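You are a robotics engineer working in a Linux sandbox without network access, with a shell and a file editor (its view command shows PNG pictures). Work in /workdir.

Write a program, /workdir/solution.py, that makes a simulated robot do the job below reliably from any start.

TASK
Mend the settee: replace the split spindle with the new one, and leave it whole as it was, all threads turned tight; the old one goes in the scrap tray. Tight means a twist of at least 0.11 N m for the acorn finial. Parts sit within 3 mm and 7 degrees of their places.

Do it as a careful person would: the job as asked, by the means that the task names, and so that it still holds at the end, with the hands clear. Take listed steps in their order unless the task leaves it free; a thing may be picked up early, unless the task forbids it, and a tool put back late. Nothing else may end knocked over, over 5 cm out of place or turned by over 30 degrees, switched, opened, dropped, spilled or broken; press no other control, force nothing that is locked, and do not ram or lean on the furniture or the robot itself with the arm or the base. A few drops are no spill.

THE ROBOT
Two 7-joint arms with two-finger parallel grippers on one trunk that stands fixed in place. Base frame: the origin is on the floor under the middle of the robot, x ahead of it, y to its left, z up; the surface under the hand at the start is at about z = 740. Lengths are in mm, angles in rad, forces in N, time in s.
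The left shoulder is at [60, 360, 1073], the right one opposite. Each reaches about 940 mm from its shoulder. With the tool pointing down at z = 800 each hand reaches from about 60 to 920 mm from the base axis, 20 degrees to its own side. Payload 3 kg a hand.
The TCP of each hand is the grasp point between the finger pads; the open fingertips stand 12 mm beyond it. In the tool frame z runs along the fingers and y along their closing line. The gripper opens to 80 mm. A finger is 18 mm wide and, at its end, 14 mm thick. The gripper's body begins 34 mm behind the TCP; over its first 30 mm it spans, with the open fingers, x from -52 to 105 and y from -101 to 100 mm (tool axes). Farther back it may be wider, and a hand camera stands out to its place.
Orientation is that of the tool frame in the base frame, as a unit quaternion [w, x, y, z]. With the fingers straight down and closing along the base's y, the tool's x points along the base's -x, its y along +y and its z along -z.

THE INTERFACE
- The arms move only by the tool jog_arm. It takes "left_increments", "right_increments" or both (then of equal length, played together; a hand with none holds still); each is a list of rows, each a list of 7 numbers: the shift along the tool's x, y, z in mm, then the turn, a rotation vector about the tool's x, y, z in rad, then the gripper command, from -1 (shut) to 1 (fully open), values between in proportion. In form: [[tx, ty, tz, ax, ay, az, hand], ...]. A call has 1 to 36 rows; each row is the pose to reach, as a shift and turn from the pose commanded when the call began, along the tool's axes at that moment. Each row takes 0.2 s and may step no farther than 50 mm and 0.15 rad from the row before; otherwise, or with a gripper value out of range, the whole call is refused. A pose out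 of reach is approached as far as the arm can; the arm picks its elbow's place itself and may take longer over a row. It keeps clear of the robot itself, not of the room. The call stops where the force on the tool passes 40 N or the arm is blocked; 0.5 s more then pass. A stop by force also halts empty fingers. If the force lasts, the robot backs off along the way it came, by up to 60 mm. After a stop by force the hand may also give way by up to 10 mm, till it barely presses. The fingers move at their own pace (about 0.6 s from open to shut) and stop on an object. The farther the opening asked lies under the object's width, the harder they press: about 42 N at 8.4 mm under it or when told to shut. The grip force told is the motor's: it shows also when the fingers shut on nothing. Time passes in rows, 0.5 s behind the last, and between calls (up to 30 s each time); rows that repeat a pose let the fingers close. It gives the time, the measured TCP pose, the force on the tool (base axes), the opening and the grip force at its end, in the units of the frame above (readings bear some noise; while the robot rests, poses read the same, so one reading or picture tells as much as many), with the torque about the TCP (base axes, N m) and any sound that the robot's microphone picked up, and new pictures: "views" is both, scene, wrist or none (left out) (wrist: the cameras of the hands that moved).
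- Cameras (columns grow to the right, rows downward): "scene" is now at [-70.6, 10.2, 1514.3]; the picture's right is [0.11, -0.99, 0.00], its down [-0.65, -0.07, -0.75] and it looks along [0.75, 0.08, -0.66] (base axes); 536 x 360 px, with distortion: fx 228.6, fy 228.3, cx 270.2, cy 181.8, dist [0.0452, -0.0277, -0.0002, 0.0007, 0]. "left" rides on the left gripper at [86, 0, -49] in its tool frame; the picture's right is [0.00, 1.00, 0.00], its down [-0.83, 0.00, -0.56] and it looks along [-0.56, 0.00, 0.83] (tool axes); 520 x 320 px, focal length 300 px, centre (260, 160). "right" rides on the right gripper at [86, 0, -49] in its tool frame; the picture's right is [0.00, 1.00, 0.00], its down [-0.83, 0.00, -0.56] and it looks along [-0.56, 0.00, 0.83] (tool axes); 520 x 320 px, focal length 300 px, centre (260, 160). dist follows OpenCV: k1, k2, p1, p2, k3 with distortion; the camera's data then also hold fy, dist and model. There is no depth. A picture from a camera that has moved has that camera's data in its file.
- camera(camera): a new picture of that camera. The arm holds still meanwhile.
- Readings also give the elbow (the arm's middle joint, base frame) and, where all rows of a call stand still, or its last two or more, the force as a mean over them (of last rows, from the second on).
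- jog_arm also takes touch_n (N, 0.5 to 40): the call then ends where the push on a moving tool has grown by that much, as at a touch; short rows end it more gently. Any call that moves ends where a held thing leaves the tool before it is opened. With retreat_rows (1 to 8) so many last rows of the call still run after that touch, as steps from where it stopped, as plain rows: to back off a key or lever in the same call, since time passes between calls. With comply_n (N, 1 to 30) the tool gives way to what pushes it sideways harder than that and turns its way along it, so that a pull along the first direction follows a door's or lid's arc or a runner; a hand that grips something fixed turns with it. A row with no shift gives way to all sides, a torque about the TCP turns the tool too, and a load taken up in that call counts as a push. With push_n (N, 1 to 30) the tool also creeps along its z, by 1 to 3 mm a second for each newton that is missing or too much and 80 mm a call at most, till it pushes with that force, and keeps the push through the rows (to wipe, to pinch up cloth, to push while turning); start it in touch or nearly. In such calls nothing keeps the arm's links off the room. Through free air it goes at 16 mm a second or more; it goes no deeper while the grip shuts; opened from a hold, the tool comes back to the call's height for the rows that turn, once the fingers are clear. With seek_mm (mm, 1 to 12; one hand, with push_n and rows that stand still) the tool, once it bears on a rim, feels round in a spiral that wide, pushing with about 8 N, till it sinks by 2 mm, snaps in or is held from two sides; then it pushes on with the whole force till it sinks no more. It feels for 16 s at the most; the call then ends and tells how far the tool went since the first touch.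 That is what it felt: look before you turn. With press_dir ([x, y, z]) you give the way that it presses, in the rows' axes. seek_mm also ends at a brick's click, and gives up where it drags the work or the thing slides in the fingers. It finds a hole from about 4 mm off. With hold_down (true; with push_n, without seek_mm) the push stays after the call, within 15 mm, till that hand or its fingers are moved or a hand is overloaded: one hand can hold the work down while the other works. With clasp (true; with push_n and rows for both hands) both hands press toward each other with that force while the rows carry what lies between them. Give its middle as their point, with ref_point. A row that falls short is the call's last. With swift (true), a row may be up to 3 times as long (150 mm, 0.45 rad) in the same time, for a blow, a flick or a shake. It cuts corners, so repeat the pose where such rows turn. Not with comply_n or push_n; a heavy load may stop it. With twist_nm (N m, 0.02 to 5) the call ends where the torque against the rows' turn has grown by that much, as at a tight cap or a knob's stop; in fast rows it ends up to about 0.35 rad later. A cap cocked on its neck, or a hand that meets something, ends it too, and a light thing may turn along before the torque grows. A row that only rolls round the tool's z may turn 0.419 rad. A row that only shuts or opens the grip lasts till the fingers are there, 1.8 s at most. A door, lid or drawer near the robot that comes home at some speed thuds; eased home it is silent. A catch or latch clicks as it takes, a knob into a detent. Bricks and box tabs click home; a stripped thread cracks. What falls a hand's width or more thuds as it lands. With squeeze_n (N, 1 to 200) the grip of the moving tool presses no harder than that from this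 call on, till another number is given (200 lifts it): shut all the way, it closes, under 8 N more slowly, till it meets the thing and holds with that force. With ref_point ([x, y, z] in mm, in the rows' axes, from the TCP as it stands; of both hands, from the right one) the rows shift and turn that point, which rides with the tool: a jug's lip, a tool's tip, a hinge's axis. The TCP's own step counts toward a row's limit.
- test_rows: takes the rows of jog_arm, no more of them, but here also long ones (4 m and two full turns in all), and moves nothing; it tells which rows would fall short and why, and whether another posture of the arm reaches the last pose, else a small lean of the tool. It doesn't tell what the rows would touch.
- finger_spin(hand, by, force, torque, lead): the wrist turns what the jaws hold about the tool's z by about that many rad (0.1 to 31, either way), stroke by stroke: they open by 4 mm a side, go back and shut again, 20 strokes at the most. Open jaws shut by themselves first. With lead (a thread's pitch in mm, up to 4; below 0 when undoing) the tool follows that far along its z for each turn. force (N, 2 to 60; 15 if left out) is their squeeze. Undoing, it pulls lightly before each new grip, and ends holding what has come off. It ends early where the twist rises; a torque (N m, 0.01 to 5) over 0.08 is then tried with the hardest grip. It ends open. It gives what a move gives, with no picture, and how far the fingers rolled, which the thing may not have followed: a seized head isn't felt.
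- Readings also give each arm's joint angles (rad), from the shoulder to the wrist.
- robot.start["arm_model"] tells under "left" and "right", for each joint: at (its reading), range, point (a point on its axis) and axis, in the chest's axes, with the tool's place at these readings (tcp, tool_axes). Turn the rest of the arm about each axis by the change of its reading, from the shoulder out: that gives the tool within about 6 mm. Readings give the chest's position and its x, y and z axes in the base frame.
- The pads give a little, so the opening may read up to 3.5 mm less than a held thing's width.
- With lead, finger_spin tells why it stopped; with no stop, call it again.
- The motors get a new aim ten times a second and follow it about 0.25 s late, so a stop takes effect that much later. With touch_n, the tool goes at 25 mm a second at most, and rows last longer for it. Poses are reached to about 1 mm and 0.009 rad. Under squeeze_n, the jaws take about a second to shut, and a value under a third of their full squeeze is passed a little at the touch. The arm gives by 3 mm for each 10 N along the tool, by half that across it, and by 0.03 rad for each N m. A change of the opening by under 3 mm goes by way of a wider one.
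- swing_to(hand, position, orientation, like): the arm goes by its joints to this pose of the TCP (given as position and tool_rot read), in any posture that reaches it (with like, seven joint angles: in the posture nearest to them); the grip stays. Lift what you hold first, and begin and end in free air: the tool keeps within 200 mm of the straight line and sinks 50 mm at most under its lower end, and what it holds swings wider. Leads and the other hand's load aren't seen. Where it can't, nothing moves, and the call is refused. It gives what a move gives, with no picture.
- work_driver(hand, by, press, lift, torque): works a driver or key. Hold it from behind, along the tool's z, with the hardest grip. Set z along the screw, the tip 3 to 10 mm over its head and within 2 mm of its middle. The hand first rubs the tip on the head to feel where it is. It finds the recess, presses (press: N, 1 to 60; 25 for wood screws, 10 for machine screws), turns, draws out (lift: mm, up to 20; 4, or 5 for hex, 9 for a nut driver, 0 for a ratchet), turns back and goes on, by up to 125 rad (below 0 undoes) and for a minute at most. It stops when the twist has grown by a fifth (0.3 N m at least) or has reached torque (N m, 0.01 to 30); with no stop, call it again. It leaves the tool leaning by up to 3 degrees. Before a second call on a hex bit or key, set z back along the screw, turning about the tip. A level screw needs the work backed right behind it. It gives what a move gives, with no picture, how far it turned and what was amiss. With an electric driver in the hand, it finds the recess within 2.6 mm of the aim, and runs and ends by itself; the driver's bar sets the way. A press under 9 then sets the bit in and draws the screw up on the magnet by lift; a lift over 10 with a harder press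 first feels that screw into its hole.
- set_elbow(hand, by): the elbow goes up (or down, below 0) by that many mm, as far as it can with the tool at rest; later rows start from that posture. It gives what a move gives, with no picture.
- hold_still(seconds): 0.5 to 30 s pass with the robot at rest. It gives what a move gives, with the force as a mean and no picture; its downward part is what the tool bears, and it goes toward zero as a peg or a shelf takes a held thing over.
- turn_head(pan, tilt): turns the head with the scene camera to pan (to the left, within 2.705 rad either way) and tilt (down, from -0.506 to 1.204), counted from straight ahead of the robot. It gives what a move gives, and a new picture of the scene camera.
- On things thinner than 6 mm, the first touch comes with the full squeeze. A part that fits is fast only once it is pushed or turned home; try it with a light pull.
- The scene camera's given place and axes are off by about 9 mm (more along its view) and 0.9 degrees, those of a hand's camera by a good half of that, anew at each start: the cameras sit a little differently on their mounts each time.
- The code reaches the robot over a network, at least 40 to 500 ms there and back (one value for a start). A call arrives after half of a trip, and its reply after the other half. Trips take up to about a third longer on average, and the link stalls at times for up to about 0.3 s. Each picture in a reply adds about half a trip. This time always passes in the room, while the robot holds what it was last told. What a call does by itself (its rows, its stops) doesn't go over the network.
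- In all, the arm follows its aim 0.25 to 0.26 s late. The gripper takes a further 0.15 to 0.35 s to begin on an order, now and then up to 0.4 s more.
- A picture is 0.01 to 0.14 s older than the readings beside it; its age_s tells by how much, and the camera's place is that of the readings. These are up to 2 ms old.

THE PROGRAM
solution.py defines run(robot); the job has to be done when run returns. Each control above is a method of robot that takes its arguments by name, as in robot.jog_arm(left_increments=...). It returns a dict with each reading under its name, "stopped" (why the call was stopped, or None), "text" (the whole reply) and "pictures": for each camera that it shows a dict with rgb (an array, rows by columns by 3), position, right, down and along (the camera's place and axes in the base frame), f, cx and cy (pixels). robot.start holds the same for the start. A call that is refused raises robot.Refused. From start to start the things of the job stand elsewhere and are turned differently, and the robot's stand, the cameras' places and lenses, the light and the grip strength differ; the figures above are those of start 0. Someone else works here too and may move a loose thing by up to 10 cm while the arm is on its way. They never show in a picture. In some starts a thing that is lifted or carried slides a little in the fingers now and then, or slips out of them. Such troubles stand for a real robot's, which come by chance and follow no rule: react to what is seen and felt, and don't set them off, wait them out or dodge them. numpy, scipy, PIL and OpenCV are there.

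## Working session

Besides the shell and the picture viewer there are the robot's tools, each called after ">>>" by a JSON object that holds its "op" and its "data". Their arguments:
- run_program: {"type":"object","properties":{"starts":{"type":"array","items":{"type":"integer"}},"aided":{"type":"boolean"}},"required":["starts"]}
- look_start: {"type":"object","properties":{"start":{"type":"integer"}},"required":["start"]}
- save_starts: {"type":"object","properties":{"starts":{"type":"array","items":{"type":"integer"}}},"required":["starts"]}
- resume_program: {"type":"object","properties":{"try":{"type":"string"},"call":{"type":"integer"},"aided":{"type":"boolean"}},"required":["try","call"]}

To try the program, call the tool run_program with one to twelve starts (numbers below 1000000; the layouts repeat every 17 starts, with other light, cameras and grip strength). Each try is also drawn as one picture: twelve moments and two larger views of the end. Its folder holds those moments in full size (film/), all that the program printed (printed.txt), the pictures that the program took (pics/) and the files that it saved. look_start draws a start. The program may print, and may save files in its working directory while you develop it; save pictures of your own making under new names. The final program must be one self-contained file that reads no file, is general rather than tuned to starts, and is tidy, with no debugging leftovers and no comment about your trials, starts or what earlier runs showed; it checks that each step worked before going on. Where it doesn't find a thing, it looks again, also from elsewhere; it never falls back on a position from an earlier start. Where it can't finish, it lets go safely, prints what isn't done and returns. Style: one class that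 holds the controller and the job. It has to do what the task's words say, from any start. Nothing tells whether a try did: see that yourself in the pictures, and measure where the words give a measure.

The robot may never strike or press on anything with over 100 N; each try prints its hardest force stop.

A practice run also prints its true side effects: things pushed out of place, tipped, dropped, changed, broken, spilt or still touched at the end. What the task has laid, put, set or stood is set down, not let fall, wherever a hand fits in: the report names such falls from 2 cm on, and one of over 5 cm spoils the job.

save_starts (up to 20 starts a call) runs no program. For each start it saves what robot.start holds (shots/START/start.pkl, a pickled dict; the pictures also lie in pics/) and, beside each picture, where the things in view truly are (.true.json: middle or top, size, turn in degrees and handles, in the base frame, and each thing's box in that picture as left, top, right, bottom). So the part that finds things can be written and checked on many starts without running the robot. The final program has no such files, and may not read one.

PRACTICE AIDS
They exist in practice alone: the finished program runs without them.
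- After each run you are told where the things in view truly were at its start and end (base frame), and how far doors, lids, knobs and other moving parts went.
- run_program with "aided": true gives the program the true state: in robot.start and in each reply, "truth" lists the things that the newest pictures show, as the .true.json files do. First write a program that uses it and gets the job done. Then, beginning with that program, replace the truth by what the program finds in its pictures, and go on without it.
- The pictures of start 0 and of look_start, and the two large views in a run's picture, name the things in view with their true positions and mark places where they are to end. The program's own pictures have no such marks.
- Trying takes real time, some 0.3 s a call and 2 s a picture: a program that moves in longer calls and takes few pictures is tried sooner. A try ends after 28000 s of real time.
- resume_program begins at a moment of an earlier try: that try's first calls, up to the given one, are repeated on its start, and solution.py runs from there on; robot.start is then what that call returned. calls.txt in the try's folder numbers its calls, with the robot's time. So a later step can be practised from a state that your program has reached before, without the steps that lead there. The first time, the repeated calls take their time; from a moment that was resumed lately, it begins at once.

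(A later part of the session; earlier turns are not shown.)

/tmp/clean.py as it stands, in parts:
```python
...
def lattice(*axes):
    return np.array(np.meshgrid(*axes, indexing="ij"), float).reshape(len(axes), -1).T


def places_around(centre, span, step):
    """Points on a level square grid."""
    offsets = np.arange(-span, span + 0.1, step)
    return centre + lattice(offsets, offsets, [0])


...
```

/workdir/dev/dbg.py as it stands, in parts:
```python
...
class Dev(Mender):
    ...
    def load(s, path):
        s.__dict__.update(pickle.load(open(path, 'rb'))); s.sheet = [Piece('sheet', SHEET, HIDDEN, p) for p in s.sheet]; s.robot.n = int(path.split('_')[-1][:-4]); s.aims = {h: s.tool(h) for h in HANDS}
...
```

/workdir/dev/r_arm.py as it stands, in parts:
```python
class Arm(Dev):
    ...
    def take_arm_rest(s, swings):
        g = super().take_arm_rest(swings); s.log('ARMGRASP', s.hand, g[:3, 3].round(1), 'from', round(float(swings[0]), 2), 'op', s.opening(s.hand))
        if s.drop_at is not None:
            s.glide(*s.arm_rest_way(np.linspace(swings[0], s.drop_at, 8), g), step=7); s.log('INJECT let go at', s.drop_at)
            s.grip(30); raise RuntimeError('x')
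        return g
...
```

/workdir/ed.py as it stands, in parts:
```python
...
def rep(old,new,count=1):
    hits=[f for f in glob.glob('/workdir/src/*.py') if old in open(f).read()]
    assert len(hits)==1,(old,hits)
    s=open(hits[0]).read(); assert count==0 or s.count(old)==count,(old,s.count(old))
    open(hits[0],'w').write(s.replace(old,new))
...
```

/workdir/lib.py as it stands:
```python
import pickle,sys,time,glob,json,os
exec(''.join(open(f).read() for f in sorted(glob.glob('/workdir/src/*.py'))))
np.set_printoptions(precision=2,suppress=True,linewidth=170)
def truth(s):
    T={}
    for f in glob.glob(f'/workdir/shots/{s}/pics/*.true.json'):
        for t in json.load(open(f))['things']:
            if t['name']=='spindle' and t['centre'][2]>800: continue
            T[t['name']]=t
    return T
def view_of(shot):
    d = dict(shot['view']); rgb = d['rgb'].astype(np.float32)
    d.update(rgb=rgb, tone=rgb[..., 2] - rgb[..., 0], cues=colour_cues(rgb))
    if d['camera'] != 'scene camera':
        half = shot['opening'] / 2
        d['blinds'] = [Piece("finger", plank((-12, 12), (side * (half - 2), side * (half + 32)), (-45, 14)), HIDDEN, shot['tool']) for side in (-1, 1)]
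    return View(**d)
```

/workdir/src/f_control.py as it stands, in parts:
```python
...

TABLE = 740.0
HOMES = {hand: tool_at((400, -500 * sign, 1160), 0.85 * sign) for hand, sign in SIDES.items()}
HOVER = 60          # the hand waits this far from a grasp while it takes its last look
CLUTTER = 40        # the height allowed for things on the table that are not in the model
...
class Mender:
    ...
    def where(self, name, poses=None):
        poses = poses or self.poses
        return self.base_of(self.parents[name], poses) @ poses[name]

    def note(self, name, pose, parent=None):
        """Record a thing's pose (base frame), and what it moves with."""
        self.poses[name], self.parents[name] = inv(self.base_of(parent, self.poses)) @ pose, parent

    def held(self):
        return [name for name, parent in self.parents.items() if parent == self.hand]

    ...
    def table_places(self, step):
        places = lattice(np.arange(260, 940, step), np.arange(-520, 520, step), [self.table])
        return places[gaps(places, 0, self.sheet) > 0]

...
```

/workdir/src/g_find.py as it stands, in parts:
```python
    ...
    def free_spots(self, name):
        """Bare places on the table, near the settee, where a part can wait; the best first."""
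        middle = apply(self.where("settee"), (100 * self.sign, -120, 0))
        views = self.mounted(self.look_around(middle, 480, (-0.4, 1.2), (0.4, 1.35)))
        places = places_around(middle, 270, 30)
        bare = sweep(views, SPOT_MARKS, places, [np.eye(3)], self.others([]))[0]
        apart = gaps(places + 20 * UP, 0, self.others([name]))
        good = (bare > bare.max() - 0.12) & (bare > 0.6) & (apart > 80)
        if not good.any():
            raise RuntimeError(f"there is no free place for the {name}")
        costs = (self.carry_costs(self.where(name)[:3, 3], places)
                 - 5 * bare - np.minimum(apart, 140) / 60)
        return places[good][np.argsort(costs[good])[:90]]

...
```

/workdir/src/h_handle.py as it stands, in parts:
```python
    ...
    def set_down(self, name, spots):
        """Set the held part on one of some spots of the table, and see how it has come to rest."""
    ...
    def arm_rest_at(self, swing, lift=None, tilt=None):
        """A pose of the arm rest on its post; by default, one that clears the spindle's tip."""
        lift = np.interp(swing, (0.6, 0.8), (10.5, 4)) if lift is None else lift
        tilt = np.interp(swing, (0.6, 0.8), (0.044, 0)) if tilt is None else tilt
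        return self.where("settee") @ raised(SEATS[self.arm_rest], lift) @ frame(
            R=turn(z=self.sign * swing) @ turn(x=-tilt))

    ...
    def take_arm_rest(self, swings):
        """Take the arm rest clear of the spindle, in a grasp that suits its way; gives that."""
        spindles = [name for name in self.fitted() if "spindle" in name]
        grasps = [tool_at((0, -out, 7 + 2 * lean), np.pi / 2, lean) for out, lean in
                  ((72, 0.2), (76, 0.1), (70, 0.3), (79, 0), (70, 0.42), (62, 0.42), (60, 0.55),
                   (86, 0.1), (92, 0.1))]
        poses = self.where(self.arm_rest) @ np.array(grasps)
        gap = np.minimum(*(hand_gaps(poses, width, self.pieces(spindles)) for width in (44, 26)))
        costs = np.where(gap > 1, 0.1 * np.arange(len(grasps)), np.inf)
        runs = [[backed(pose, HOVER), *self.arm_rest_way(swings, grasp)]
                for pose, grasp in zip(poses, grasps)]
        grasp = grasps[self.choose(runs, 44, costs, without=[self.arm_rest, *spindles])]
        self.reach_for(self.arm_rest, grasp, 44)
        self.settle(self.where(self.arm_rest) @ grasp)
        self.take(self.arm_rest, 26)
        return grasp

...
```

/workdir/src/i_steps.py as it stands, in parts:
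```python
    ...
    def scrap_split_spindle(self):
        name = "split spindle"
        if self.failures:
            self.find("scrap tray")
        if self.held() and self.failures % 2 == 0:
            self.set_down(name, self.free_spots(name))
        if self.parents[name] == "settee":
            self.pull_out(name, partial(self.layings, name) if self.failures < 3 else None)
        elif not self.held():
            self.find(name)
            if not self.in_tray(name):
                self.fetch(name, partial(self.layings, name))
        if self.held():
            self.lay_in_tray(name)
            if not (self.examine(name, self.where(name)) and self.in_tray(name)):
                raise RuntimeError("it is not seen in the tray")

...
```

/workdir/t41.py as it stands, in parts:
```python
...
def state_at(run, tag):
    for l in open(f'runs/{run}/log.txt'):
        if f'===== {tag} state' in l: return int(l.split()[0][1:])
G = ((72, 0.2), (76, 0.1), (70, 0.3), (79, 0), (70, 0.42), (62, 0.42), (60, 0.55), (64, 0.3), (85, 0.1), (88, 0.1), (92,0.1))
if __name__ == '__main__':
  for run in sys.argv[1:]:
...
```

```bash
cd /workdir && python3 - <<'E'
from ed import *
rep('''                  ((72, 0.2), (76, 0.1), (70, 0.3), (79, 0), (70, 0.42), (62, 0.42), (60, 0.55),
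                   (86, 0.1), (92, 0.1))]''','''                  ((72, 0.2), (76, 0.1), (70, 0.3), (79, 0), (70, 0.42), (62, 0.42), (58, 0.42),
                   (60, 0.55), (86, 0.1), (92, 0.1))]''')
rep('''        costs = np.where(gap > 1, 0.1 * np.arange(len(grasps)), np.inf)
''','''        costs = 0.1 * np.arange(len(grasps)) + np.interp(gap, (-2.5, 1), (4, 0), left=np.inf)
''')
rep('''        if self.held() and self.failures % 2 == 0:
            self.set_down(name, self.free_spots(name))
        if self.parents[name] == "settee":''','''        if self.held() and self.failures > 3:
            self.set_down(name, self.free_spots(name))
        if self.parents[name] == "settee":''')
rep('''TABLE = 740.0
''','''TABLE = 740.0
TABLE_FRONT = 260   # nearer to the robot than this, the table is not counted on
''')
rep('''        places = lattice(np.arange(260, 940, step), np.arange(-520, 520, step), [self.table])
''','''        places = lattice(range(TABLE_FRONT, 940, step), range(-520, 520, step), [self.table])
''')
rep('''        places = places_around(middle, 270, 30)
''','''        places = places_around(middle, 270, 30)
        places = places[places[:, 0] > TABLE_FRONT + 30]
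''')
E
grep -n "table_places(" src/*.py; cat src/*.py | awk 'length>100'
cat > t47.py <<'E'
from t41 import *
class Stop(Exception): pass
for run in sys.argv[1:]:
    m = load(run, state_at(run, 'fit the new spindle')); out = []
    def stop(name, grasp, opening): raise Stop(f"{m.hand[0]}{-grasp[1, 3]:.0f}")
    m.reach_for = stop; m.use = lambda h: setattr(m, 'hand', h)
    for first, lift, tilt in ((0, 0, 0), (0.1, 8, 0), (0.2, 0.5, 0), (0.22, 0.8, -0.09), (0.28, 0.8, -0.09), (0.35, 0.8, -0.09), (0.42, 0.8, -0.09), (0.5, 0.8, -0.09), (0.58, 0.8, -0.09), (0.66, 0.8, -0.09), (0.9, 0, 0)):
        m.note(m.arm_rest, m.arm_rest_at(first, lift, tilt), 'settee')
        try: m.take_arm_rest(np.linspace(first, 0, 10))
        except Stop as e: out.append(str(e))
        except RuntimeError: out.append('---')
    print(run.ljust(14), str(int(run.split('start')[1]) % 17).ljust(2), ' '.join(out), flush=True)
E
ls -d runs/039_* runs/041_start105[6-8] runs/043_* runs/044_start1061 | sed 's/runs\///' | OMP_NUM_THREADS=1 xargs -P 2 -n 9 python3 t47.py 2>&1 | sort -k2 -n
echo "finial spots x,y:"; for r in runs/039_* runs/041_* runs/044_*; do grep -h "refit 3v.*finial" $r/log.txt | head -1 | sed 's/.*finial \[ *//' | awk '{printf "%d,%d ", $1, $2}'; done; echo
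```

```text
src/f_control.py:372:    def table_places(self, step):
src/g_find.py:25:            [(score, pose)] = self.search(views, SETTEE_MARKS, self.table_places(16),
src/g_find.py:95:            return self.search(views, TRAY_MARKS, self.table_places(8),
src/g_find.py:99:        on_table = self.search_part(views, name, [self.table_places(6)], 3)
039_start102   0  l72 l72 l62 l58 l58 l58 l92 r92 l79 r72 l79
039_start103   1  r76 r76 l62 --- r58 l58 r92 r92 r79 r72 r72
041_start1056  2  r76 l76 r62 --- --- --- l92 r92 l79 l76 l76
041_start1057  3  l76 l76 l62 l58 l58 l58 l92 l92 l79 l76 l79
041_start1058  4  l76 l72 l62 l58 l58 l58 l92 l92 l79 l76 r76
039_start107   5  l72 l72 l62 l58 l58 l58 l92 l92 l79 r76 l76
043_start108   6  l72 l72 l62 l58 l58 l58 l92 l92 r79 l72 r76
044_start1061  7  l76 l76 l62 l58 l58 l58 l92 l92 l86 l72 l72
039_start93    8  l72 l72 l62 l58 l58 l58 l92 l92 l86 l72 r76
039_start94    9  l72 l72 l62 l58 l58 l58 r92 l92 r79 --- ---
039_start95    10 r76 r76 l62 --- --- --- r92 r92 r79 r76 r76
039_start96    11 l76 l76 l62 l58 l58 l58 l92 l92 l86 l72 l72
039_start97    12 l76 l72 r62 l58 r58 l58 l92 l92 l79 l72 l72
039_start98    13 l72 l72 l62 l58 l58 l58 l92 l92 r79 l76 r76
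039_start99    14 l76 l76 l62 l58 l58 l58 l92 l92 l79 l72 l72
039_start100   15 r72 r76 l62 r58 l58 --- r92 l92 r79 l72 r76
039_start101   16 r76 l76 r92 --- --- --- --- --- --- --- ---
finial spots x,y:
732,-267 806,-215 714,-308 780,-214 577,-349 716,-348 601,-448 663,-332 443,128 449,96 412,81 576,107 361,108 585,107 732,-272 776,-244 712,-303 777,-185 444,212 315,204 597,-246 432,99 431,46 455,125 713,-349 573,-448 664,-329 441,129 578,105 796,-213 316,206 571,-243 
```

```bash
cd /workdir && sed -i "s/    m.reach_for = stop;/    h0 = m.hand; m.reach_for = stop;/; s/        m.note(m.arm_rest, m.arm_rest_at(first, lift, tilt), 'settee')/        m.hand = h0; m.note(m.arm_rest, m.arm_rest_at(first, lift, tilt), 'settee')/" t47.py
ls -d runs/039_* runs/041_start105[6-8] runs/043_* runs/044_start1061 | sed 's/runs\///' | OMP_NUM_THREADS=1 xargs -P 2 -n 9 python3 t47.py 2>&1 | sort -k2 -n
seq 0 16 | OMP_NUM_THREADS=1 xargs -P 2 -n 1 python3 plan.py | sort -n | cut -c1-60; cat src/*.py > solution.py; python3 -c "import solution"; python3 -m pyflakes solution.py 2>/dev/null; diff old/solution_042.py solution.py; cp solution.py old/solution_045.py; md5sum solution.py
```

```text
039_start102   0  l72 l72 l62 l58 l58 l58 l92 r92 r79 r72 r72
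039_start103   1  r76 r76 l62 l58 l58 l58 r92 r92 r79 r72 r72
041_start1056  2  r76 r72 r62 r58 r58 r58 r92 r92 l79 l76 l76
041_start1057  3  l76 l76 l62 l58 l58 l58 l92 l92 l79 l76 l79
041_start1058  4  l76 l72 l62 l58 l58 l58 l92 l92 l79 l76 r76
039_start107   5  l72 l72 l62 l58 l58 l58 l92 l92 l79 r76 r76
043_start108   6  l72 l72 l62 l58 l58 l58 l92 l92 r79 l72 r76
044_start1061  7  l76 l76 l62 l58 l58 l58 l92 l92 l86 l72 l72
039_start93    8  l72 l72 l62 l58 l58 l58 l92 l92 l86 l72 r76
039_start94    9  l72 l72 l62 l58 l58 l58 r92 r92 r79 r76 r76
039_start95    10 r76 r76 l62 l58 l58 l58 r92 r92 r79 r76 r76
039_start96    11 l76 l76 l62 l58 l58 l58 l92 l92 l86 l72 l72
039_start97    12 l76 l72 r62 r58 r58 l58 l92 l92 l79 l72 l72
039_start98    13 l72 l72 l62 l58 l58 l58 l92 l92 r79 r76 r76
039_start99    14 l76 l76 l62 l58 l58 l58 l92 l92 l79 l72 l72
039_start100   15 r72 r76 l62 l58 l58 l58 l92 l92 r79 l72 l70
039_start101   16 r76 r76 r92 r58 r58 r58 r92 r92 r79 r76 r76
0 ok 238 54 llrrrlrrrlll 31s [('l', 180, 0.45, 64), ('r', -1
1 ok 217 46 llrrrrrlrlll 26s [('l', 165, 0.45, 63), ('r', -1
2 ok 215 46 llrrrrrrrlll 29s [('l', -165, 0.3, 54), ('r', 14
3 ok 222 46 llrlrlllrlll 24s [('l', -165, 0.45, 63), ('r', -
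4 ok 218 46 llrrrlrrrlll 22s [('l', -165, 0.45, 63), ('r', -
5 ok 221 46 llrrrlrrrlll 23s [('l', 179, 0.45, 64), ('r', 0,
6 ok 247 54 lllrrlrrrlll 24s [('l', -180, 0.45, 64), ('r', 0
7 ok 225 46 llllrlllrlll 21s [('l', -165, 0.45, 63), ('r', 0
8 ok 218 46 llrrrlrrrlll 26s [('l', 180, 0.45, 64), ('r', 0,
9 ok 219 46 llrrrlrrrlll 25s [('l', 180, 0.45, 64), ('r', 0,
10 ok 239 54 llrrrrrrrlrr 34s [('l', 180, 0.45, 64), ('r', 0
11 ok 218 46 llrrrlllrlll 28s [('l', -165, 0.45, 63), ('r', 
12 ok 241 54 llrrrlllrlll 25s [('l', -165, 0.45, 63), ('r', 
13 ok 223 46 lllrrlrrrlll 21s [('l', -180, 0.45, 64), ('r', 
14 ok 221 46 llllrllrrlll 19s [('l', -165, 0.45, 63), ('r', 
15 ok 211 46 llrrrrrrrlll 20s [('l', -179, 0.45, 64), ('r', 
16 ok 215 46 llrrrlrrrlll 23s [('l', -180, 0.45, 64), ('r', 
599a600
> TABLE_FRONT = 260   # nearer to the robot than this, the table is not counted on
968c969
<         places = lattice(np.arange(260, 940, step), np.arange(-520, 520, step), [self.table])
---
>         places = lattice(range(TABLE_FRONT, 940, step), range(-520, 520, step), [self.table])
1153a1155
>         places = places[places[:, 0] > TABLE_FRONT + 30]
1348a1351,1357
>     def sag(self, name, view):
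>         """Find how far the held thing has slid down in the fingers since it was last seen."""
>         before = self.where(name)
>         self.likeliest(name, [raised(before, -drop) for drop in (0, *range(3, 17, 2))], [view],
>                        (1, 1.5, 1, 0, 0, 0))
>         return (before - self.where(name))[2, 3]
> 
1398c1407,1408
<         poses = touchdowns(name, grasp, lattice(COMPASS, np.arange(-5, 3) * 0.15))
---
>         ways = lattice(np.arange(32) * np.pi / 16, np.arange(-10, 5) * 0.075)
>         poses = touchdowns(name, grasp, ways)
1420,1421c1430
<         self.likeliest(name, [raised(self.where(name), -drop) for drop in (0, *range(3, 17, 2))],
<                        [view], (1, 1.5, 1, 0, 0, 0))
---
>         self.sag(name, view)
1445,1446c1454,1455
<                  for aside, lean in lattice(np.arange(-4, 5) * 0.25, [0.45, 0.6, 0.3])]
<         costs = np.tile([0, 0.1, 0.4], 9)
---
>                  for aside, lean in lattice(np.arange(-8, 9) * 0.125, [0.45, 0.6, 0.375, 0.3])]
>         costs = np.tile([0, 0.1, 0.2, 0.4], 17)
1587,1591c1596,1599
<     def swing_arm_rest(self, goal):
<         """Take the arm rest, lift it and swing it round its post; gives the grasp on it."""
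<         def path():
<             return np.array([self.arm_rest_at(first, tilt=0),
<                              *map(self.arm_rest_at, np.linspace(first, goal, 10))])
---
>     def arm_rest_way(self, swings, grasp):
>         """The tool poses that lift the arm rest and lead it through some angles."""
>         poses = [self.arm_rest_at(swings[0], tilt=0), *map(self.arm_rest_at, swings)]
>         return np.array(poses) @ grasp
1593c1601,1602
<         first = self.swing()
---
>     def take_arm_rest(self, swings):
>         """Take the arm rest clear of the spindle, in a grasp that suits its way; gives that."""
1596,1597c1605,1606
<                   ((72, 0.2), (76, 0.1), (70, 0.3), (79, 0), (70, 0.42), (62, 0.42), (60, 0.55),
<                    (85, 0.1), (88, 0.1))]
---
>                   ((72, 0.2), (76, 0.1), (70, 0.3), (79, 0), (70, 0.42), (62, 0.42), (58, 0.42),
>                    (60, 0.55), (86, 0.1), (92, 0.1))]
1599,1601c1608,1611
<         clear = hand_gaps(poses, 44, self.pieces(spindles)) > 1
<         costs = np.where(clear, 0.1 * np.arange(len(grasps)), np.inf)
<         runs = [[backed(pose, HOVER), *path() @ grasp] for pose, grasp in zip(poses, grasps)]
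---
>         gap = np.minimum(*(hand_gaps(poses, width, self.pieces(spindles)) for width in (44, 26)))
>         costs = 0.1 * np.arange(len(grasps)) + np.interp(gap, (-2.5, 1), (4, 0), left=np.inf)
>         runs = [[backed(pose, HOVER), *self.arm_rest_way(swings, grasp)]
>                 for pose, grasp in zip(poses, grasps)]
1606,1607c1616,1635
<         if not self.carry(*path() @ grasp, step=7, touch_n=9):
<             raise RuntimeError("the arm rest is stuck")
---
>         return grasp
> 
>     def swing_arm_rest(self, goal):
>         """Lift the arm rest and swing it round its post; gives the grasp on it.
> 
>         Before it passes over the spindle, a look makes sure that it is still held high enough.
>         """
>         def lead(poses):
>             if not self.carry(*poses, step=7, touch_n=9):
>                 raise RuntimeError("the arm rest is stuck")
> 
>         swings = np.linspace(self.swing(), goal, 10)
>         grasp = self.take_arm_rest(swings)
>         before, after = np.split(self.arm_rest_way(swings, grasp), [2 + np.argmax(swings < 0.39)])
>         lead(before)
>         if self.sag(self.arm_rest, self.picture()) > 2 + self.failures / 2:
>             lead(before[::-1])
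>             self.carry(self.arm_rest_at(swings[0], 0, 0) @ grasp, step=2, touch_n=4)
>             raise RuntimeError("the arm rest slid in the fingers")
>         lead(after)
1611d1638
< 
1680a1708,1709
>         if self.held() and self.failures > 3:
>             self.set_down(name, self.free_spots(name))
1682c1711
<             self.pull_out(name, partial(self.layings, name))
---
>             self.pull_out(name, partial(self.layings, name) if self.failures < 3 else None)
6eb3b286d6e48dee45eed405a9ad5f99  solution.py
```

>>> {"op": "run_program", "data": {"starts": [117,118,119,120,121,122,123,124,125,126,127,128]}}

```text
start 117: the program ran to its end; ended at 732 s after 356 calls; force stops 0; side effects: none; picture: runs/045_start117/film.png
truly, at the start (base frame, mm): settee seat middle [718.0, 10.0, 851.0], turned -104.0 degrees; long back rod middle [772.0, 61.0, 878.0], turned -104.0 degrees; long back rod middle [762.0, 20.0, 878.0], turned -104.0 degrees; long back rod middle [751.0, -20.0, 878.0], turned -104.0 degrees; long back rod middle [741.0, -61.0, 878.0], turned -104.0 degrees; spindle middle [704.0, 121.0, 847.0], turned -104.0 degrees; spindle middle [474.0, 177.0, 774.0], turned -61.0 degrees; arm rest middle [743.0, 111.0, 876.0], turned -104.0 degrees; post bobbin middle [782.0, 102.0, 907.0], turned -104.0 degrees; arm rest middle [692.0, -92.0, 876.0], turned -104.0 degrees; post bobbin middle [731.0, -102.0, 907.0], turned -104.0 degrees; crest rail middle [756.0, 0.0, 943.0], turned -104.0 degrees; acorn finial middle [782.0, 102.0, 972.0], turned -104.0 degrees; acorn finial middle [731.0, -102.0, 972.0], turned -104.0 degrees; split spindle middle [654.0, -83.0, 847.0], turned -104.0 degrees; doll scrap tray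 top [499.0, -106.0, 744.0], turned -137.0 degrees
truly, at the end (base frame, mm): settee seat middle [715.0, 9.0, 851.0], turned -103.0 degrees; long back rod middle [769.0, 60.0, 878.0], turned -104.0 degrees; long back rod middle [759.0, 20.0, 878.0], turned -104.0 degrees; long back rod middle [749.0, -21.0, 878.0], turned -103.0 degrees; long back rod middle [740.0, -62.0, 878.0], turned -103.0 degrees; spindle middle [701.0, 120.0, 847.0], turned -103.0 degrees; spindle middle [652.0, -84.0, 847.0], turned 104.0 degrees; arm rest middle [740.0, 111.0, 876.0], turned -103.0 degrees; post bobbin middle [779.0, 102.0, 907.0], turned -104.0 degrees; arm rest middle [691.0, -93.0, 876.0], turned -103.0 degrees; post bobbin middle [729.0, -103.0, 907.0], turned -99.0 degrees; crest rail middle [754.0, 0.0, 943.0], turned -103.0 degrees; acorn finial middle [779.0, 102.0, 972.0], turned -102.0 degrees; acorn finial middle [730.0, -103.0, 972.0], turned 157.0 degrees; split spindle middle [491.0, -102.0, 753.0], turned 36.0 degrees; doll scrap tray top [499.0, -106.0, 744.0], turned -137.0 degrees
The settee is mended.

start 118: the program ran to its end; ended at 669 s after 355 calls; force stops 0; side effects: none; picture: runs/045_start118/film.png
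truly, at the start (base frame, mm): settee seat middle [531.0, -29.0, 851.0], turned -40.0 degrees; long back rod middle [509.0, 42.0, 878.0], turned -40.0 degrees; long back rod middle [541.0, 15.0, 878.0], turned -40.0 degrees; long back rod middle [573.0, -13.0, 878.0], turned -40.0 degrees; long back rod middle [605.0, -40.0, 878.0], turned -40.0 degrees; spindle middle [425.0, 8.0, 847.0], turned -40.0 degrees; spindle middle [765.0, 14.0, 774.0], turned -116.0 degrees; arm rest middle [451.0, 39.0, 876.0], turned -40.0 degrees; post bobbin middle [477.0, 69.0, 907.0], turned -40.0 degrees; arm rest middle [611.0, -98.0, 876.0], turned -40.0 degrees; post bobbin middle [637.0, -67.0, 907.0], turned -40.0 degrees; crest rail middle [557.0, 1.0, 943.0], turned -40.0 degrees; acorn finial middle [477.0, 69.0, 972.0], turned -40.0 degrees; acorn finial middle [637.0, -67.0, 972.0], turned -40.0 degrees; split spindle middle [585.0, -128.0, 847.0], turned -40.0 degrees; doll scrap tray top [559.0, -247.0, 744.0], turned 49.0 degrees
truly, at the end (base frame, mm): settee seat middle [525.0, -29.0, 851.0], turned -43.0 degrees; long back rod middle [506.0, 43.0, 878.0], turned -44.0 degrees; long back rod middle [537.0, 15.0, 878.0], turned -44.0 degrees; long back rod middle [568.0, -14.0, 878.0], turned -43.0 degrees; long back rod middle [599.0, -42.0, 878.0], turned -45.0 degrees; spindle middle [421.0, 13.0, 847.0], turned -43.0 degrees; spindle middle [575.0, -129.0, 847.0], turned -29.0 degrees; arm rest middle [448.0, 43.0, 876.0], turned -43.0 degrees; post bobbin middle [475.0, 72.0, 907.0], turned -47.0 degrees; arm rest middle [602.0, -100.0, 876.0], turned -43.0 degrees; post bobbin middle [629.0, -70.0, 907.0], turned -47.0 degrees; crest rail middle [552.0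, 1.0, 943.0], turned -42.0 degrees; acorn finial middle [475.0, 72.0, 972.0], turned -43.0 degrees; acorn finial middle [630.0, -70.0, 972.0], turned 35.0 degrees; split spindle middle [568.0, -252.0, 754.0], turned -136.0 degrees; doll scrap tray top [559.0, -247.0, 744.0], turned 49.0 degrees
The settee is mended.

start 119: the program ran to its end; ended at 788 s after 414 calls; force stops 0; side effects: none; picture: runs/045_start119/film.png
truly, at the start (base frame, mm): settee seat middle [683.0, 82.0, 851.0], turned -59.0 degrees; long back rod middle [685.0, 156.0, 878.0], turned -59.0 degrees; long back rod middle [706.0, 120.0, 878.0], turned -59.0 degrees; long back rod middle [728.0, 84.0, 878.0], turned -59.0 degrees; long back rod middle [749.0, 48.0, 878.0], turned -59.0 degrees; spindle middle [595.0, 151.0, 847.0], turned -59.0 degrees; spindle middle [642.0, 327.0, 774.0], turned 174.0 degrees; arm rest middle [629.0, 172.0, 876.0], turned -59.0 degrees; post bobbin middle [663.0, 192.0, 907.0], turned -59.0 degrees; arm rest middle [737.0, -8.0, 876.0], turned -59.0 degrees; post bobbin middle [771.0, 12.0, 907.0], turned -59.0 degrees; crest rail middle [717.0, 102.0, 943.0], turned -59.0 degrees; acorn finial middle [663.0, 192.0, 972.0], turned -59.0 degrees; acorn finial middle [771.0, 12.0, 972.0], turned -59.0 degrees; split spindle middle [702.0, -29.0, 847.0], turned -59.0 degrees; doll scrap tray top [690.0, -150.0, 744.0], turned -90.0 degrees
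truly, at the end (base frame, mm): settee seat middle [687.0, 84.0, 851.0], turned -59.0 degrees; long back rod middle [690.0, 158.0, 878.0], turned -59.0 degrees; long back rod middle [711.0, 122.0, 878.0], turned -60.0 degrees; long back rod middle [733.0, 86.0, 878.0], turned -59.0 degrees; long back rod middle [754.0, 50.0, 878.0], turned -59.0 degrees; spindle middle [600.0, 153.0, 847.0], turned -59.0 degrees; spindle middle [707.0, -27.0, 847.0], turned 3.0 degrees; arm rest middle [634.0, 174.0, 876.0], turned -59.0 degrees; post bobbin middle [668.0, 194.0, 907.0], turned -61.0 degrees; arm rest middle [741.0, -6.0, 876.0], turned -59.0 degrees; post bobbin middle [775.0, 14.0, 907.0], turned -55.0 degrees; crest rail middle [722.0, 104.0, 943.0], turned -59.0 degrees; acorn finial middle [668.0, 194.0, 972.0], turned -59.0 degrees; acorn finial middle [775.0, 14.0, 972.0], turned 46.0 degrees; split spindle middle [692.0, -162.0, 754.0], turned -136.0 degrees; doll scrap tray top [690.0, -150.0, 744.0], turned -90.0 degrees
The settee is mended.

start 120: the program ran to its end; ended at 837 s after 393 calls; force stops 0; side effects: none; picture: runs/045_start120/film.png
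truly, at the start (base frame, mm): settee seat middle [646.0, 84.0, 851.0], turned -58.0 degrees; long back rod middle [646.0, 159.0, 878.0], turned -58.0 degrees; long back rod middle [668.0, 123.0, 878.0], turned -58.0 degrees; long back rod middle [691.0, 88.0, 878.0], turned -58.0 degrees; long back rod middle [713.0, 52.0, 878.0], turned -58.0 degrees; spindle middle [556.0, 151.0, 847.0], turned -58.0 degrees; spindle middle [453.0, 132.0, 774.0], turned -48.0 degrees; arm rest middle [590.0, 173.0, 876.0], turned -58.0 degrees; post bobbin middle [623.0, 194.0, 907.0], turned -58.0 degrees; arm rest middle [702.0, -5.0, 876.0], turned -58.0 degrees; post bobbin middle [736.0, 17.0, 907.0], turned -58.0 degrees; crest rail middle [679.0, 105.0, 943.0], turned -58.0 degrees; acorn finial middle [623.0, 194.0, 972.0], turned -58.0 degrees; acorn finial middle [736.0, 17.0, 972.0], turned -58.0 degrees; split spindle middle [668.0, -26.0, 847.0], turned -58.0 degrees; doll scrap tray top [590.0, -150.0, 744.0], turned -90.0 degrees
truly, at the end (base frame, mm): settee seat middle [641.0, 80.0, 851.0], turned -61.0 degrees; long back rod middle [646.0, 154.0, 878.0], turned -61.0 degrees; long back rod middle [666.0, 117.0, 878.0], turned -61.0 degrees; long back rod middle [686.0, 81.0, 878.0], turned -62.0 degrees; long back rod middle [706.0, 44.0, 878.0], turned -61.0 degrees; spindle middle [555.0, 152.0, 847.0], turned -61.0 degrees; spindle middle [657.0, -32.0, 847.0], turned 102.0 degrees; arm rest middle [590.0, 172.0, 876.0], turned -61.0 degrees; post bobbin middle [625.0, 191.0, 907.0], turned -63.0 degrees; arm rest middle [691.0, -12.0, 876.0], turned -61.0 degrees; post bobbin middle [726.0, 7.0, 907.0], turned -48.0 degrees; crest rail middle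 [676.0, 99.0, 943.0], turned -61.0 degrees; acorn finial middle [625.0, 191.0, 972.0], turned -61.0 degrees; acorn finial middle [726.0, 7.0, 972.0], turned -179.0 degrees; split spindle middle [582.0, -153.0, 753.0], turned 112.0 degrees; doll scrap tray top [591.0, -151.0, 744.0], turned -90.0 degrees
The settee is mended.

start 121: the program ran to its end; ended at 710 s after 392 calls; force stops 0; side effects: none; picture: runs/045_start121/film.png
truly, at the start (base frame, mm): settee seat middle [661.0, 116.0, 851.0], turned -132.0 degrees; long back rod middle [733.0, 137.0, 878.0], turned -132.0 degrees; long back rod middle [705.0, 105.0, 878.0], turned -132.0 degrees; long back rod middle [677.0, 74.0, 878.0], turned -132.0 degrees; long back rod middle [649.0, 42.0, 878.0], turned -132.0 degrees; spindle middle [701.0, 221.0, 847.0], turned -132.0 degrees; spindle middle [497.0, 59.0, 774.0], turned -150.0 degrees; arm rest middle [731.0, 194.0, 876.0], turned -132.0 degrees; post bobbin middle [761.0, 168.0, 907.0], turned -132.0 degrees; arm rest middle [591.0, 38.0, 876.0], turned -132.0 degrees; post bobbin middle [621.0, 11.0, 907.0], turned -132.0 degrees; crest rail middle [691.0, 90.0, 943.0], turned -132.0 degrees; acorn finial middle [761.0, 168.0, 972.0], turned -132.0 degrees; acorn finial middle [621.0, 11.0, 972.0], turned -132.0 degrees; split spindle middle [561.0, 64.0, 847.0], turned -132.0 degrees; doll scrap tray top [590.0, -150.0, 744.0], turned -90.0 degrees
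truly, at the end (base frame, mm): settee seat middle [664.0, 117.0, 851.0], turned -135.0 degrees; long back rod middle [736.0, 134.0, 878.0], turned -137.0 degrees; long back rod middle [707.0, 104.0, 878.0], turned -135.0 degrees; long back rod middle [677.0, 74.0, 878.0], turned -135.0 degrees; long back rod middle [648.0, 44.0, 878.0], turned -134.0 degrees; spindle middle [709.0, 220.0, 847.0], turned -134.0 degrees; spindle middle [561.0, 70.0, 847.0], turned -160.0 degrees; arm rest middle [737.0, 191.0, 876.0], turned -135.0 degrees; post bobbin middle [766.0, 164.0, 907.0], turned -136.0 degrees; arm rest middle [590.0, 42.0, 876.0], turned -134.0 degrees; post bobbin middle [618.0, 14.0, 907.0], turned -134.0 degrees; crest rail middle [692.0, 89.0, 943.0], turned -135.0 degrees; acorn finial middle [766.0, 164.0, 972.0], turned -135.0 degrees; acorn finial middle [618.0, 14.0, 972.0], turned 164.0 degrees; split spindle middle [587.0, -155.0, 753.0], turned 115.0 degrees; doll scrap tray top [590.0, -150.0, 744.0], turned -90.0 degrees
The settee is mended.

start 122: the program ran to its end; ended at 695 s after 354 calls; force stops 0; side effects: none; picture: runs/045_start122/film.png
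truly, at the start (base frame, mm): settee seat middle [412.0, 24.0, 851.0], turned -96.0 degrees; long back rod middle [458.0, 83.0, 878.0], turned -96.0 degrees; long back rod middle [454.0, 41.0, 878.0], turned -96.0 degrees; long back rod middle [450.0, -1.0, 878.0], turned -96.0 degrees; long back rod middle [445.0, -43.0, 878.0], turned -96.0 degrees; spindle middle [383.0, 133.0, 847.0], turned -96.0 degrees; spindle middle [675.0, -21.0, 774.0], turned -170.0 degrees; arm rest middle [423.0, 129.0, 876.0], turned -96.0 degrees; post bobbin middle [462.0, 125.0, 907.0], turned -96.0 degrees; arm rest middle [401.0, -80.0, 876.0], turned -96.0 degrees; post bobbin middle [441.0, -84.0, 907.0], turned -96.0 degrees; crest rail middle [452.0, 20.0, 943.0], turned -96.0 degrees; acorn finial middle [462.0, 125.0, 972.0], turned -96.0 degrees; acorn finial middle [441.0, -84.0, 972.0], turned -96.0 degrees; split spindle middle [361.0, -76.0, 847.0], turned -96.0 degrees; doll scrap tray top [667.0, -115.0, 744.0], turned 16.0 degrees
truly, at the end (base frame, mm): settee seat middle [410.0, 29.0, 851.0], turned -98.0 degrees; long back rod middle [458.0, 86.0, 878.0], turned -98.0 degrees; long back rod middle [452.0, 44.0, 878.0], turned -99.0 degrees; long back rod middle [446.0, 3.0, 878.0], turned -99.0 degrees; long back rod middle [440.0, -39.0, 878.0], turned -99.0 degrees; spindle middle [385.0, 139.0, 847.0], turned -98.0 degrees; spindle middle [355.0, -69.0, 847.0], turned -52.0 degrees; arm rest middle [424.0, 133.0, 876.0], turned -98.0 degrees; post bobbin middle [464.0, 128.0, 907.0], turned -99.0 degrees; arm rest middle [395.0, -74.0, 876.0], turned -98.0 degrees; post bobbin middle [435.0, -80.0, 907.0], turned -92.0 degrees; crest rail middle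 [449.0, 24.0, 943.0], turned -98.0 degrees; acorn finial middle [464.0, 127.0, 972.0], turned -98.0 degrees; acorn finial middle [435.0, -80.0, 972.0], turned -103.0 degrees; split spindle middle [664.0, -117.0, 754.0], turned -170.0 degrees; doll scrap tray top [667.0, -114.0, 744.0], turned 16.0 degrees
The settee is mended.

start 123: the program ran to its end; ended at 855 s after 371 calls; force stops 0; side effects: none; picture: runs/045_start123/film.png
truly, at the start (base frame, mm): settee seat middle [477.0, 5.0, 851.0], turned -91.0 degrees; long back rod middle [517.0, 68.0, 878.0], turned -91.0 degrees; long back rod middle [517.0, 26.0, 878.0], turned -91.0 degrees; long back rod middle [516.0, -16.0, 878.0], turned -91.0 degrees; long back rod middle [516.0, -58.0, 878.0], turned -91.0 degrees; spindle middle [437.0, 111.0, 847.0], turned -91.0 degrees; spindle middle [687.0, 78.0, 774.0], turned 32.0 degrees; arm rest middle [477.0, 110.0, 876.0], turned -91.0 degrees; post bobbin middle [517.0, 110.0, 907.0], turned -91.0 degrees; arm rest middle [476.0, -100.0, 876.0], turned -91.0 degrees; post bobbin middle [516.0, -100.0, 907.0], turned -91.0 degrees; crest rail middle [516.0, 5.0, 943.0], turned -91.0 degrees; acorn finial middle [517.0, 110.0, 972.0], turned -91.0 degrees; acorn finial middle [516.0, -100.0, 972.0], turned -91.0 degrees; split spindle middle [436.0, -99.0, 847.0], turned -91.0 degrees; doll scrap tray top [693.0, -96.0, 744.0], turned -31.0 degrees
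truly, at the end (base frame, mm): settee seat middle [481.0, 7.0, 851.0], turned -93.0 degrees; long back rod middle [525.0, 67.0, 878.0], turned -93.0 degrees; long back rod middle [522.0, 26.0, 878.0], turned -94.0 degrees; long back rod middle [519.0, -16.0, 878.0], turned -94.0 degrees; long back rod middle [517.0, -58.0, 878.0], turned -94.0 degrees; spindle middle [447.0, 114.0, 847.0], turned -94.0 degrees; spindle middle [435.0, -95.0, 847.0], turned -160.0 degrees; arm rest middle [487.0, 112.0, 876.0], turned -94.0 degrees; post bobbin middle [527.0, 110.0, 907.0], turned -94.0 degrees; arm rest middle [474.0, -97.0, 876.0], turned -94.0 degrees; post bobbin middle [514.0, -100.0, 907.0], turned -87.0 degrees; crest rail middle [520.0, 5.0, 943.0], turned -93.0 degrees; acorn finial middle [527.0, 110.0, 972.0], turned -93.0 degrees; acorn finial middle [514.0, -100.0, 972.0], turned -8.0 degrees; split spindle middle [694.0, -105.0, 753.0], turned 180.0 degrees; doll scrap tray top [693.0, -95.0, 744.0], turned -32.0 degrees
The settee is mended.

start 124: the program ran to its end; ended at 849 s after 413 calls; force stops 0; side effects: none; picture: runs/045_start124/film.png
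truly, at the start (base frame, mm): settee seat middle [586.0, 14.0, 851.0], turned -80.0 degrees; long back rod middle [614.0, 83.0, 878.0], turned -80.0 degrees; long back rod middle [621.0, 42.0, 878.0], turned -80.0 degrees; long back rod middle [629.0, 0.0, 878.0], turned -80.0 degrees; long back rod middle [636.0, -41.0, 878.0], turned -80.0 degrees; spindle middle [528.0, 110.0, 847.0], turned -80.0 degrees; spindle middle [626.0, 168.0, 774.0], turned 12.0 degrees; arm rest middle [567.0, 117.0, 876.0], turned -80.0 degrees; post bobbin middle [606.0, 124.0, 907.0], turned -80.0 degrees; arm rest middle [605.0, -89.0, 876.0], turned -80.0 degrees; post bobbin middle [644.0, -82.0, 907.0], turned -80.0 degrees; crest rail middle [625.0, 21.0, 943.0], turned -80.0 degrees; acorn finial middle [606.0, 124.0, 972.0], turned -80.0 degrees; acorn finial middle [644.0, -82.0, 972.0], turned -80.0 degrees; split spindle middle [565.0, -97.0, 847.0], turned -80.0 degrees; doll scrap tray top [640.0, -200.0, 744.0], turned -90.0 degrees
truly, at the end (base frame, mm): settee seat middle [585.0, 17.0, 851.0], turned -81.0 degrees; long back rod middle [614.0, 86.0, 878.0], turned -81.0 degrees; long back rod middle [621.0, 44.0, 878.0], turned -81.0 degrees; long back rod middle [628.0, 3.0, 878.0], turned -81.0 degrees; long back rod middle [635.0, -38.0, 878.0], turned -80.0 degrees; spindle middle [528.0, 114.0, 847.0], turned -81.0 degrees; spindle middle [563.0, -93.0, 847.0], turned -55.0 degrees; arm rest middle [567.0, 120.0, 876.0], turned -81.0 degrees; post bobbin middle [607.0, 127.0, 907.0], turned -82.0 degrees; arm rest middle [602.0, -86.0, 876.0], turned -81.0 degrees; post bobbin middle [641.0, -80.0, 907.0], turned -72.0 degrees; crest rail middle [624.0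, 24.0, 943.0], turned -81.0 degrees; acorn finial middle [607.0, 127.0, 972.0], turned -80.0 degrees; acorn finial middle [642.0, -80.0, 972.0], turned -153.0 degrees; split spindle middle [647.0, -199.0, 754.0], turned -104.0 degrees; doll scrap tray top [640.0, -200.0, 744.0], turned -90.0 degrees
Trying to fit the new spindle: stopped in row 10 (left hand): the held thing left the tool; the commanded pose is now the measured one
The settee is mended.

start 125: the program ran to its end; ended at 800 s after 389 calls; force stops 0; side effects: none; picture: runs/045_start125/film.png
truly, at the start (base frame, mm): settee seat middle [665.0, -85.0, 851.0], turned -115.0 degrees; long back rod middle [728.0, -45.0, 878.0], turned -115.0 degrees; long back rod middle [710.0, -83.0, 878.0], turned -115.0 degrees; long back rod middle [693.0, -121.0, 878.0], turned -115.0 degrees; long back rod middle [675.0, -159.0, 878.0], turned -115.0 degrees; spindle middle [673.0, 27.0, 847.0], turned -115.0 degrees; spindle middle [520.0, -95.0, 774.0], turned -162.0 degrees; arm rest middle [710.0, 10.0, 876.0], turned -115.0 degrees; post bobbin middle [746.0, -7.0, 907.0], turned -115.0 degrees; arm rest middle [621.0, -180.0, 876.0], turned -115.0 degrees; post bobbin middle [657.0, -197.0, 907.0], turned -115.0 degrees; crest rail middle [701.0, -102.0, 943.0], turned -115.0 degrees; acorn finial middle [746.0, -7.0, 972.0], turned -115.0 degrees; acorn finial middle [657.0, -197.0, 972.0], turned -115.0 degrees; split spindle middle [585.0, -163.0, 847.0], turned -115.0 degrees; doll scrap tray top [682.0, -310.0, 744.0], turned 162.0 degrees
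truly, at the end (base frame, mm): settee seat middle [669.0, -76.0, 851.0], turned -113.0 degrees; long back rod middle [730.0, -33.0, 878.0], turned -113.0 degrees; long back rod middle [714.0, -72.0, 878.0], turned -113.0 degrees; long back rod middle [698.0, -111.0, 878.0], turned -113.0 degrees; long back rod middle [682.0, -149.0, 878.0], turned -113.0 degrees; spindle middle [673.0, 37.0, 847.0], turned -112.0 degrees; spindle middle [592.0, -158.0, 847.0], turned 165.0 degrees; arm rest middle [709.0, 21.0, 876.0], turned -113.0 degrees; post bobbin middle [746.0, 6.0, 907.0], turned -114.0 degrees; arm rest middle [629.0, -173.0, 876.0], turned -112.0 degrees; post bobbin middle [665.0, -188.0, 907.0], turned -102.0 degrees; crest rail middle [706.0, -91.0, 943.0], turned -113.0 degrees; acorn finial middle [746.0, 6.0, 972.0], turned -109.0 degrees; acorn finial middle [665.0, -188.0, 972.0], turned -99.0 degrees; split spindle middle [682.0, -314.0, 754.0], turned 180.0 degrees; doll scrap tray top [682.0, -310.0, 744.0], turned 162.0 degrees
The settee is mended.

start 126: the program ran to its end; ended at 853 s after 386 calls; force stops 0; side effects: none; picture: runs/045_start126/film.png
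truly, at the start (base frame, mm): settee seat middle [629.0, 5.0, 851.0], turned -109.0 degrees; long back rod middle [687.0, 51.0, 878.0], turned -109.0 degrees; long back rod middle [673.0, 12.0, 878.0], turned -109.0 degrees; long back rod middle [660.0, -28.0, 878.0], turned -109.0 degrees; long back rod middle [646.0, -68.0, 878.0], turned -109.0 degrees; spindle middle [625.0, 117.0, 847.0], turned -109.0 degrees; spindle middle [654.0, 279.0, 774.0], turned -23.0 degrees; arm rest middle [663.0, 104.0, 876.0], turned -109.0 degrees; post bobbin middle [701.0, 91.0, 907.0], turned -109.0 degrees; arm rest middle [594.0, -94.0, 876.0], turned -109.0 degrees; post bobbin middle [632.0, -107.0, 907.0], turned -109.0 degrees; crest rail middle [666.0, -8.0, 943.0], turned -109.0 degrees; acorn finial middle [701.0, 91.0, 972.0], turned -109.0 degrees; acorn finial middle [632.0, -108.0, 972.0], turned -109.0 degrees; split spindle middle [557.0, -81.0, 847.0], turned -109.0 degrees; doll scrap tray top [674.0, -208.0, 744.0], turned 4.0 degrees
truly, at the end (base frame, mm): settee seat middle [625.0, 14.0, 851.0], turned -112.0 degrees; long back rod middle [686.0, 58.0, 878.0], turned -112.0 degrees; long back rod middle [670.0, 19.0, 878.0], turned -112.0 degrees; long back rod middle [654.0, -20.0, 878.0], turned -112.0 degrees; long back rod middle [639.0, -59.0, 878.0], turned -112.0 degrees; spindle middle [627.0, 126.0, 847.0], turned -111.0 degrees; spindle middle [549.0, -69.0, 847.0], turned 113.0 degrees; arm rest middle [664.0, 111.0, 876.0], turned -112.0 degrees; post bobbin middle [701.0, 97.0, 907.0], turned -113.0 degrees; arm rest middle [586.0, -84.0, 876.0], turned -111.0 degrees; post bobbin middle [623.0, -98.0, 907.0], turned -105.0 degrees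; crest rail middle [662.0, -1.0, 943.0], turned -112.0 degrees; acorn finial middle [701.0, 97.0, 972.0], turned -112.0 degrees; acorn finial middle [623.0, -98.0, 972.0], turned -139.0 degrees; split spindle middle [680.0, -216.0, 754.0], turned -173.0 degrees; doll scrap tray top [674.0, -207.0, 744.0], turned 4.0 degrees
The settee is mended.

start 127: the program ran to its end; ended at 877 s after 364 calls; force stops 0; side effects: none; picture: runs/045_start127/film.png
truly, at the start (base frame, mm): settee seat middle [658.0, -44.0, 851.0], turned -93.0 degrees; long back rod middle [701.0, 17.0, 878.0], turned -93.0 degrees; long back rod middle [699.0, -25.0, 878.0], turned -93.0 degrees; long back rod middle [697.0, -67.0, 878.0], turned -93.0 degrees; long back rod middle [695.0, -109.0, 878.0], turned -93.0 degrees; spindle middle [624.0, 63.0, 847.0], turned -93.0 degrees; spindle middle [505.0, 232.0, 774.0], turned 131.0 degrees; arm rest middle [664.0, 61.0, 876.0], turned -93.0 degrees; post bobbin middle [704.0, 59.0, 907.0], turned -93.0 degrees; arm rest middle [652.0, -148.0, 876.0], turned -93.0 degrees; post bobbin middle [692.0, -151.0, 907.0], turned -93.0 degrees; crest rail middle [698.0, -46.0, 943.0], turned -93.0 degrees; acorn finial middle [704.0, 59.0, 972.0], turned -93.0 degrees; acorn finial middle [692.0, -151.0, 972.0], turned -93.0 degrees; split spindle middle [613.0, -146.0, 847.0], turned -93.0 degrees; doll scrap tray top [590.0, -250.0, 744.0], turned -90.0 degrees
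truly, at the end (base frame, mm): settee seat middle [658.0, -38.0, 851.0], turned -94.0 degrees; long back rod middle [703.0, 21.0, 878.0], turned -94.0 degrees; long back rod middle [700.0, -21.0, 878.0], turned -94.0 degrees; long back rod middle [696.0, -62.0, 878.0], turned -94.0 degrees; long back rod middle [693.0, -104.0, 878.0], turned -94.0 degrees; spindle middle [627.0, 69.0, 847.0], turned -94.0 degrees; spindle middle [610.0, -140.0, 847.0], turned -41.0 degrees; arm rest middle [666.0, 66.0, 876.0], turned -94.0 degrees; post bobbin middle [706.0, 63.0, 907.0], turned -95.0 degrees; arm rest middle [650.0, -143.0, 876.0], turned -94.0 degrees; post bobbin middle [690.0, -146.0, 907.0], turned -86.0 degrees; crest rail middle [698.0, -41.0, 943.0], turned -94.0 degrees; acorn finial middle [706.0, 63.0, 972.0], turned -94.0 degrees; acorn finial middle [690.0, -146.0, 972.0], turned 11.0 degrees; split spindle middle [583.0, -256.0, 753.0], turned -168.0 degrees; doll scrap tray top [590.0, -250.0, 744.0], turned -90.0 degrees
The settee is mended.

start 128: the program ran to its end; ended at 828 s after 371 calls; force stops 0; side effects: none; picture: runs/045_start128/film.png
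truly, at the start (base frame, mm): settee seat middle [609.0, -57.0, 851.0], turned -81.0 degrees; long back rod middle [639.0, 11.0, 878.0], turned -81.0 degrees; long back rod middle [645.0, -30.0, 878.0], turned -81.0 degrees; long back rod middle [651.0, -72.0, 878.0], turned -81.0 degrees; long back rod middle [658.0, -113.0, 878.0], turned -81.0 degrees; spindle middle [553.0, 41.0, 847.0], turned -81.0 degrees; spindle middle [749.0, 88.0, 774.0], turned -46.0 degrees; arm rest middle [593.0, 47.0, 876.0], turned -81.0 degrees; post bobbin middle [632.0, 53.0, 907.0], turned -81.0 degrees; arm rest middle [625.0, -161.0, 876.0], turned -81.0 degrees; post bobbin middle [664.0, -155.0, 907.0], turned -81.0 degrees; crest rail middle [648.0, -51.0, 943.0], turned -81.0 degrees; acorn finial middle [632.0, 53.0, 972.0], turned -81.0 degrees; acorn finial middle [664.0, -155.0, 972.0], turned -81.0 degrees; split spindle middle [585.0, -167.0, 847.0], turned -81.0 degrees; doll scrap tray top [640.0, -300.0, 744.0], turned -90.0 degrees
truly, at the end (base frame, mm): settee seat middle [611.0, -65.0, 851.0], turned -81.0 degrees; long back rod middle [641.0, 3.0, 878.0], turned -85.0 degrees; long back rod middle [648.0, -39.0, 878.0], turned -84.0 degrees; long back rod middle [654.0, -80.0, 878.0], turned -82.0 degrees; long back rod middle [660.0, -122.0, 878.0], turned -81.0 degrees; spindle middle [556.0, 32.0, 847.0], turned -81.0 degrees; spindle middle [587.0, -176.0, 847.0], turned 86.0 degrees; arm rest middle [595.0, 38.0, 876.0], turned -81.0 degrees; post bobbin middle [635.0, 44.0, 907.0], turned -82.0 degrees; arm rest middle [626.0, -169.0, 876.0], turned -81.0 degrees; post bobbin middle [666.0, -163.0, 907.0], turned -59.0 degrees; crest rail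 middle [650.0, -59.0, 943.0], turned -81.0 degrees; acorn finial middle [635.0, 44.0, 972.0], turned -77.0 degrees; acorn finial middle [666.0, -163.0, 972.0], turned -22.0 degrees; split spindle middle [647.0, -300.0, 754.0], turned -105.0 degrees; doll scrap tray top [640.0, -300.0, 744.0], turned -90.0 degrees
The settee is mended.
```

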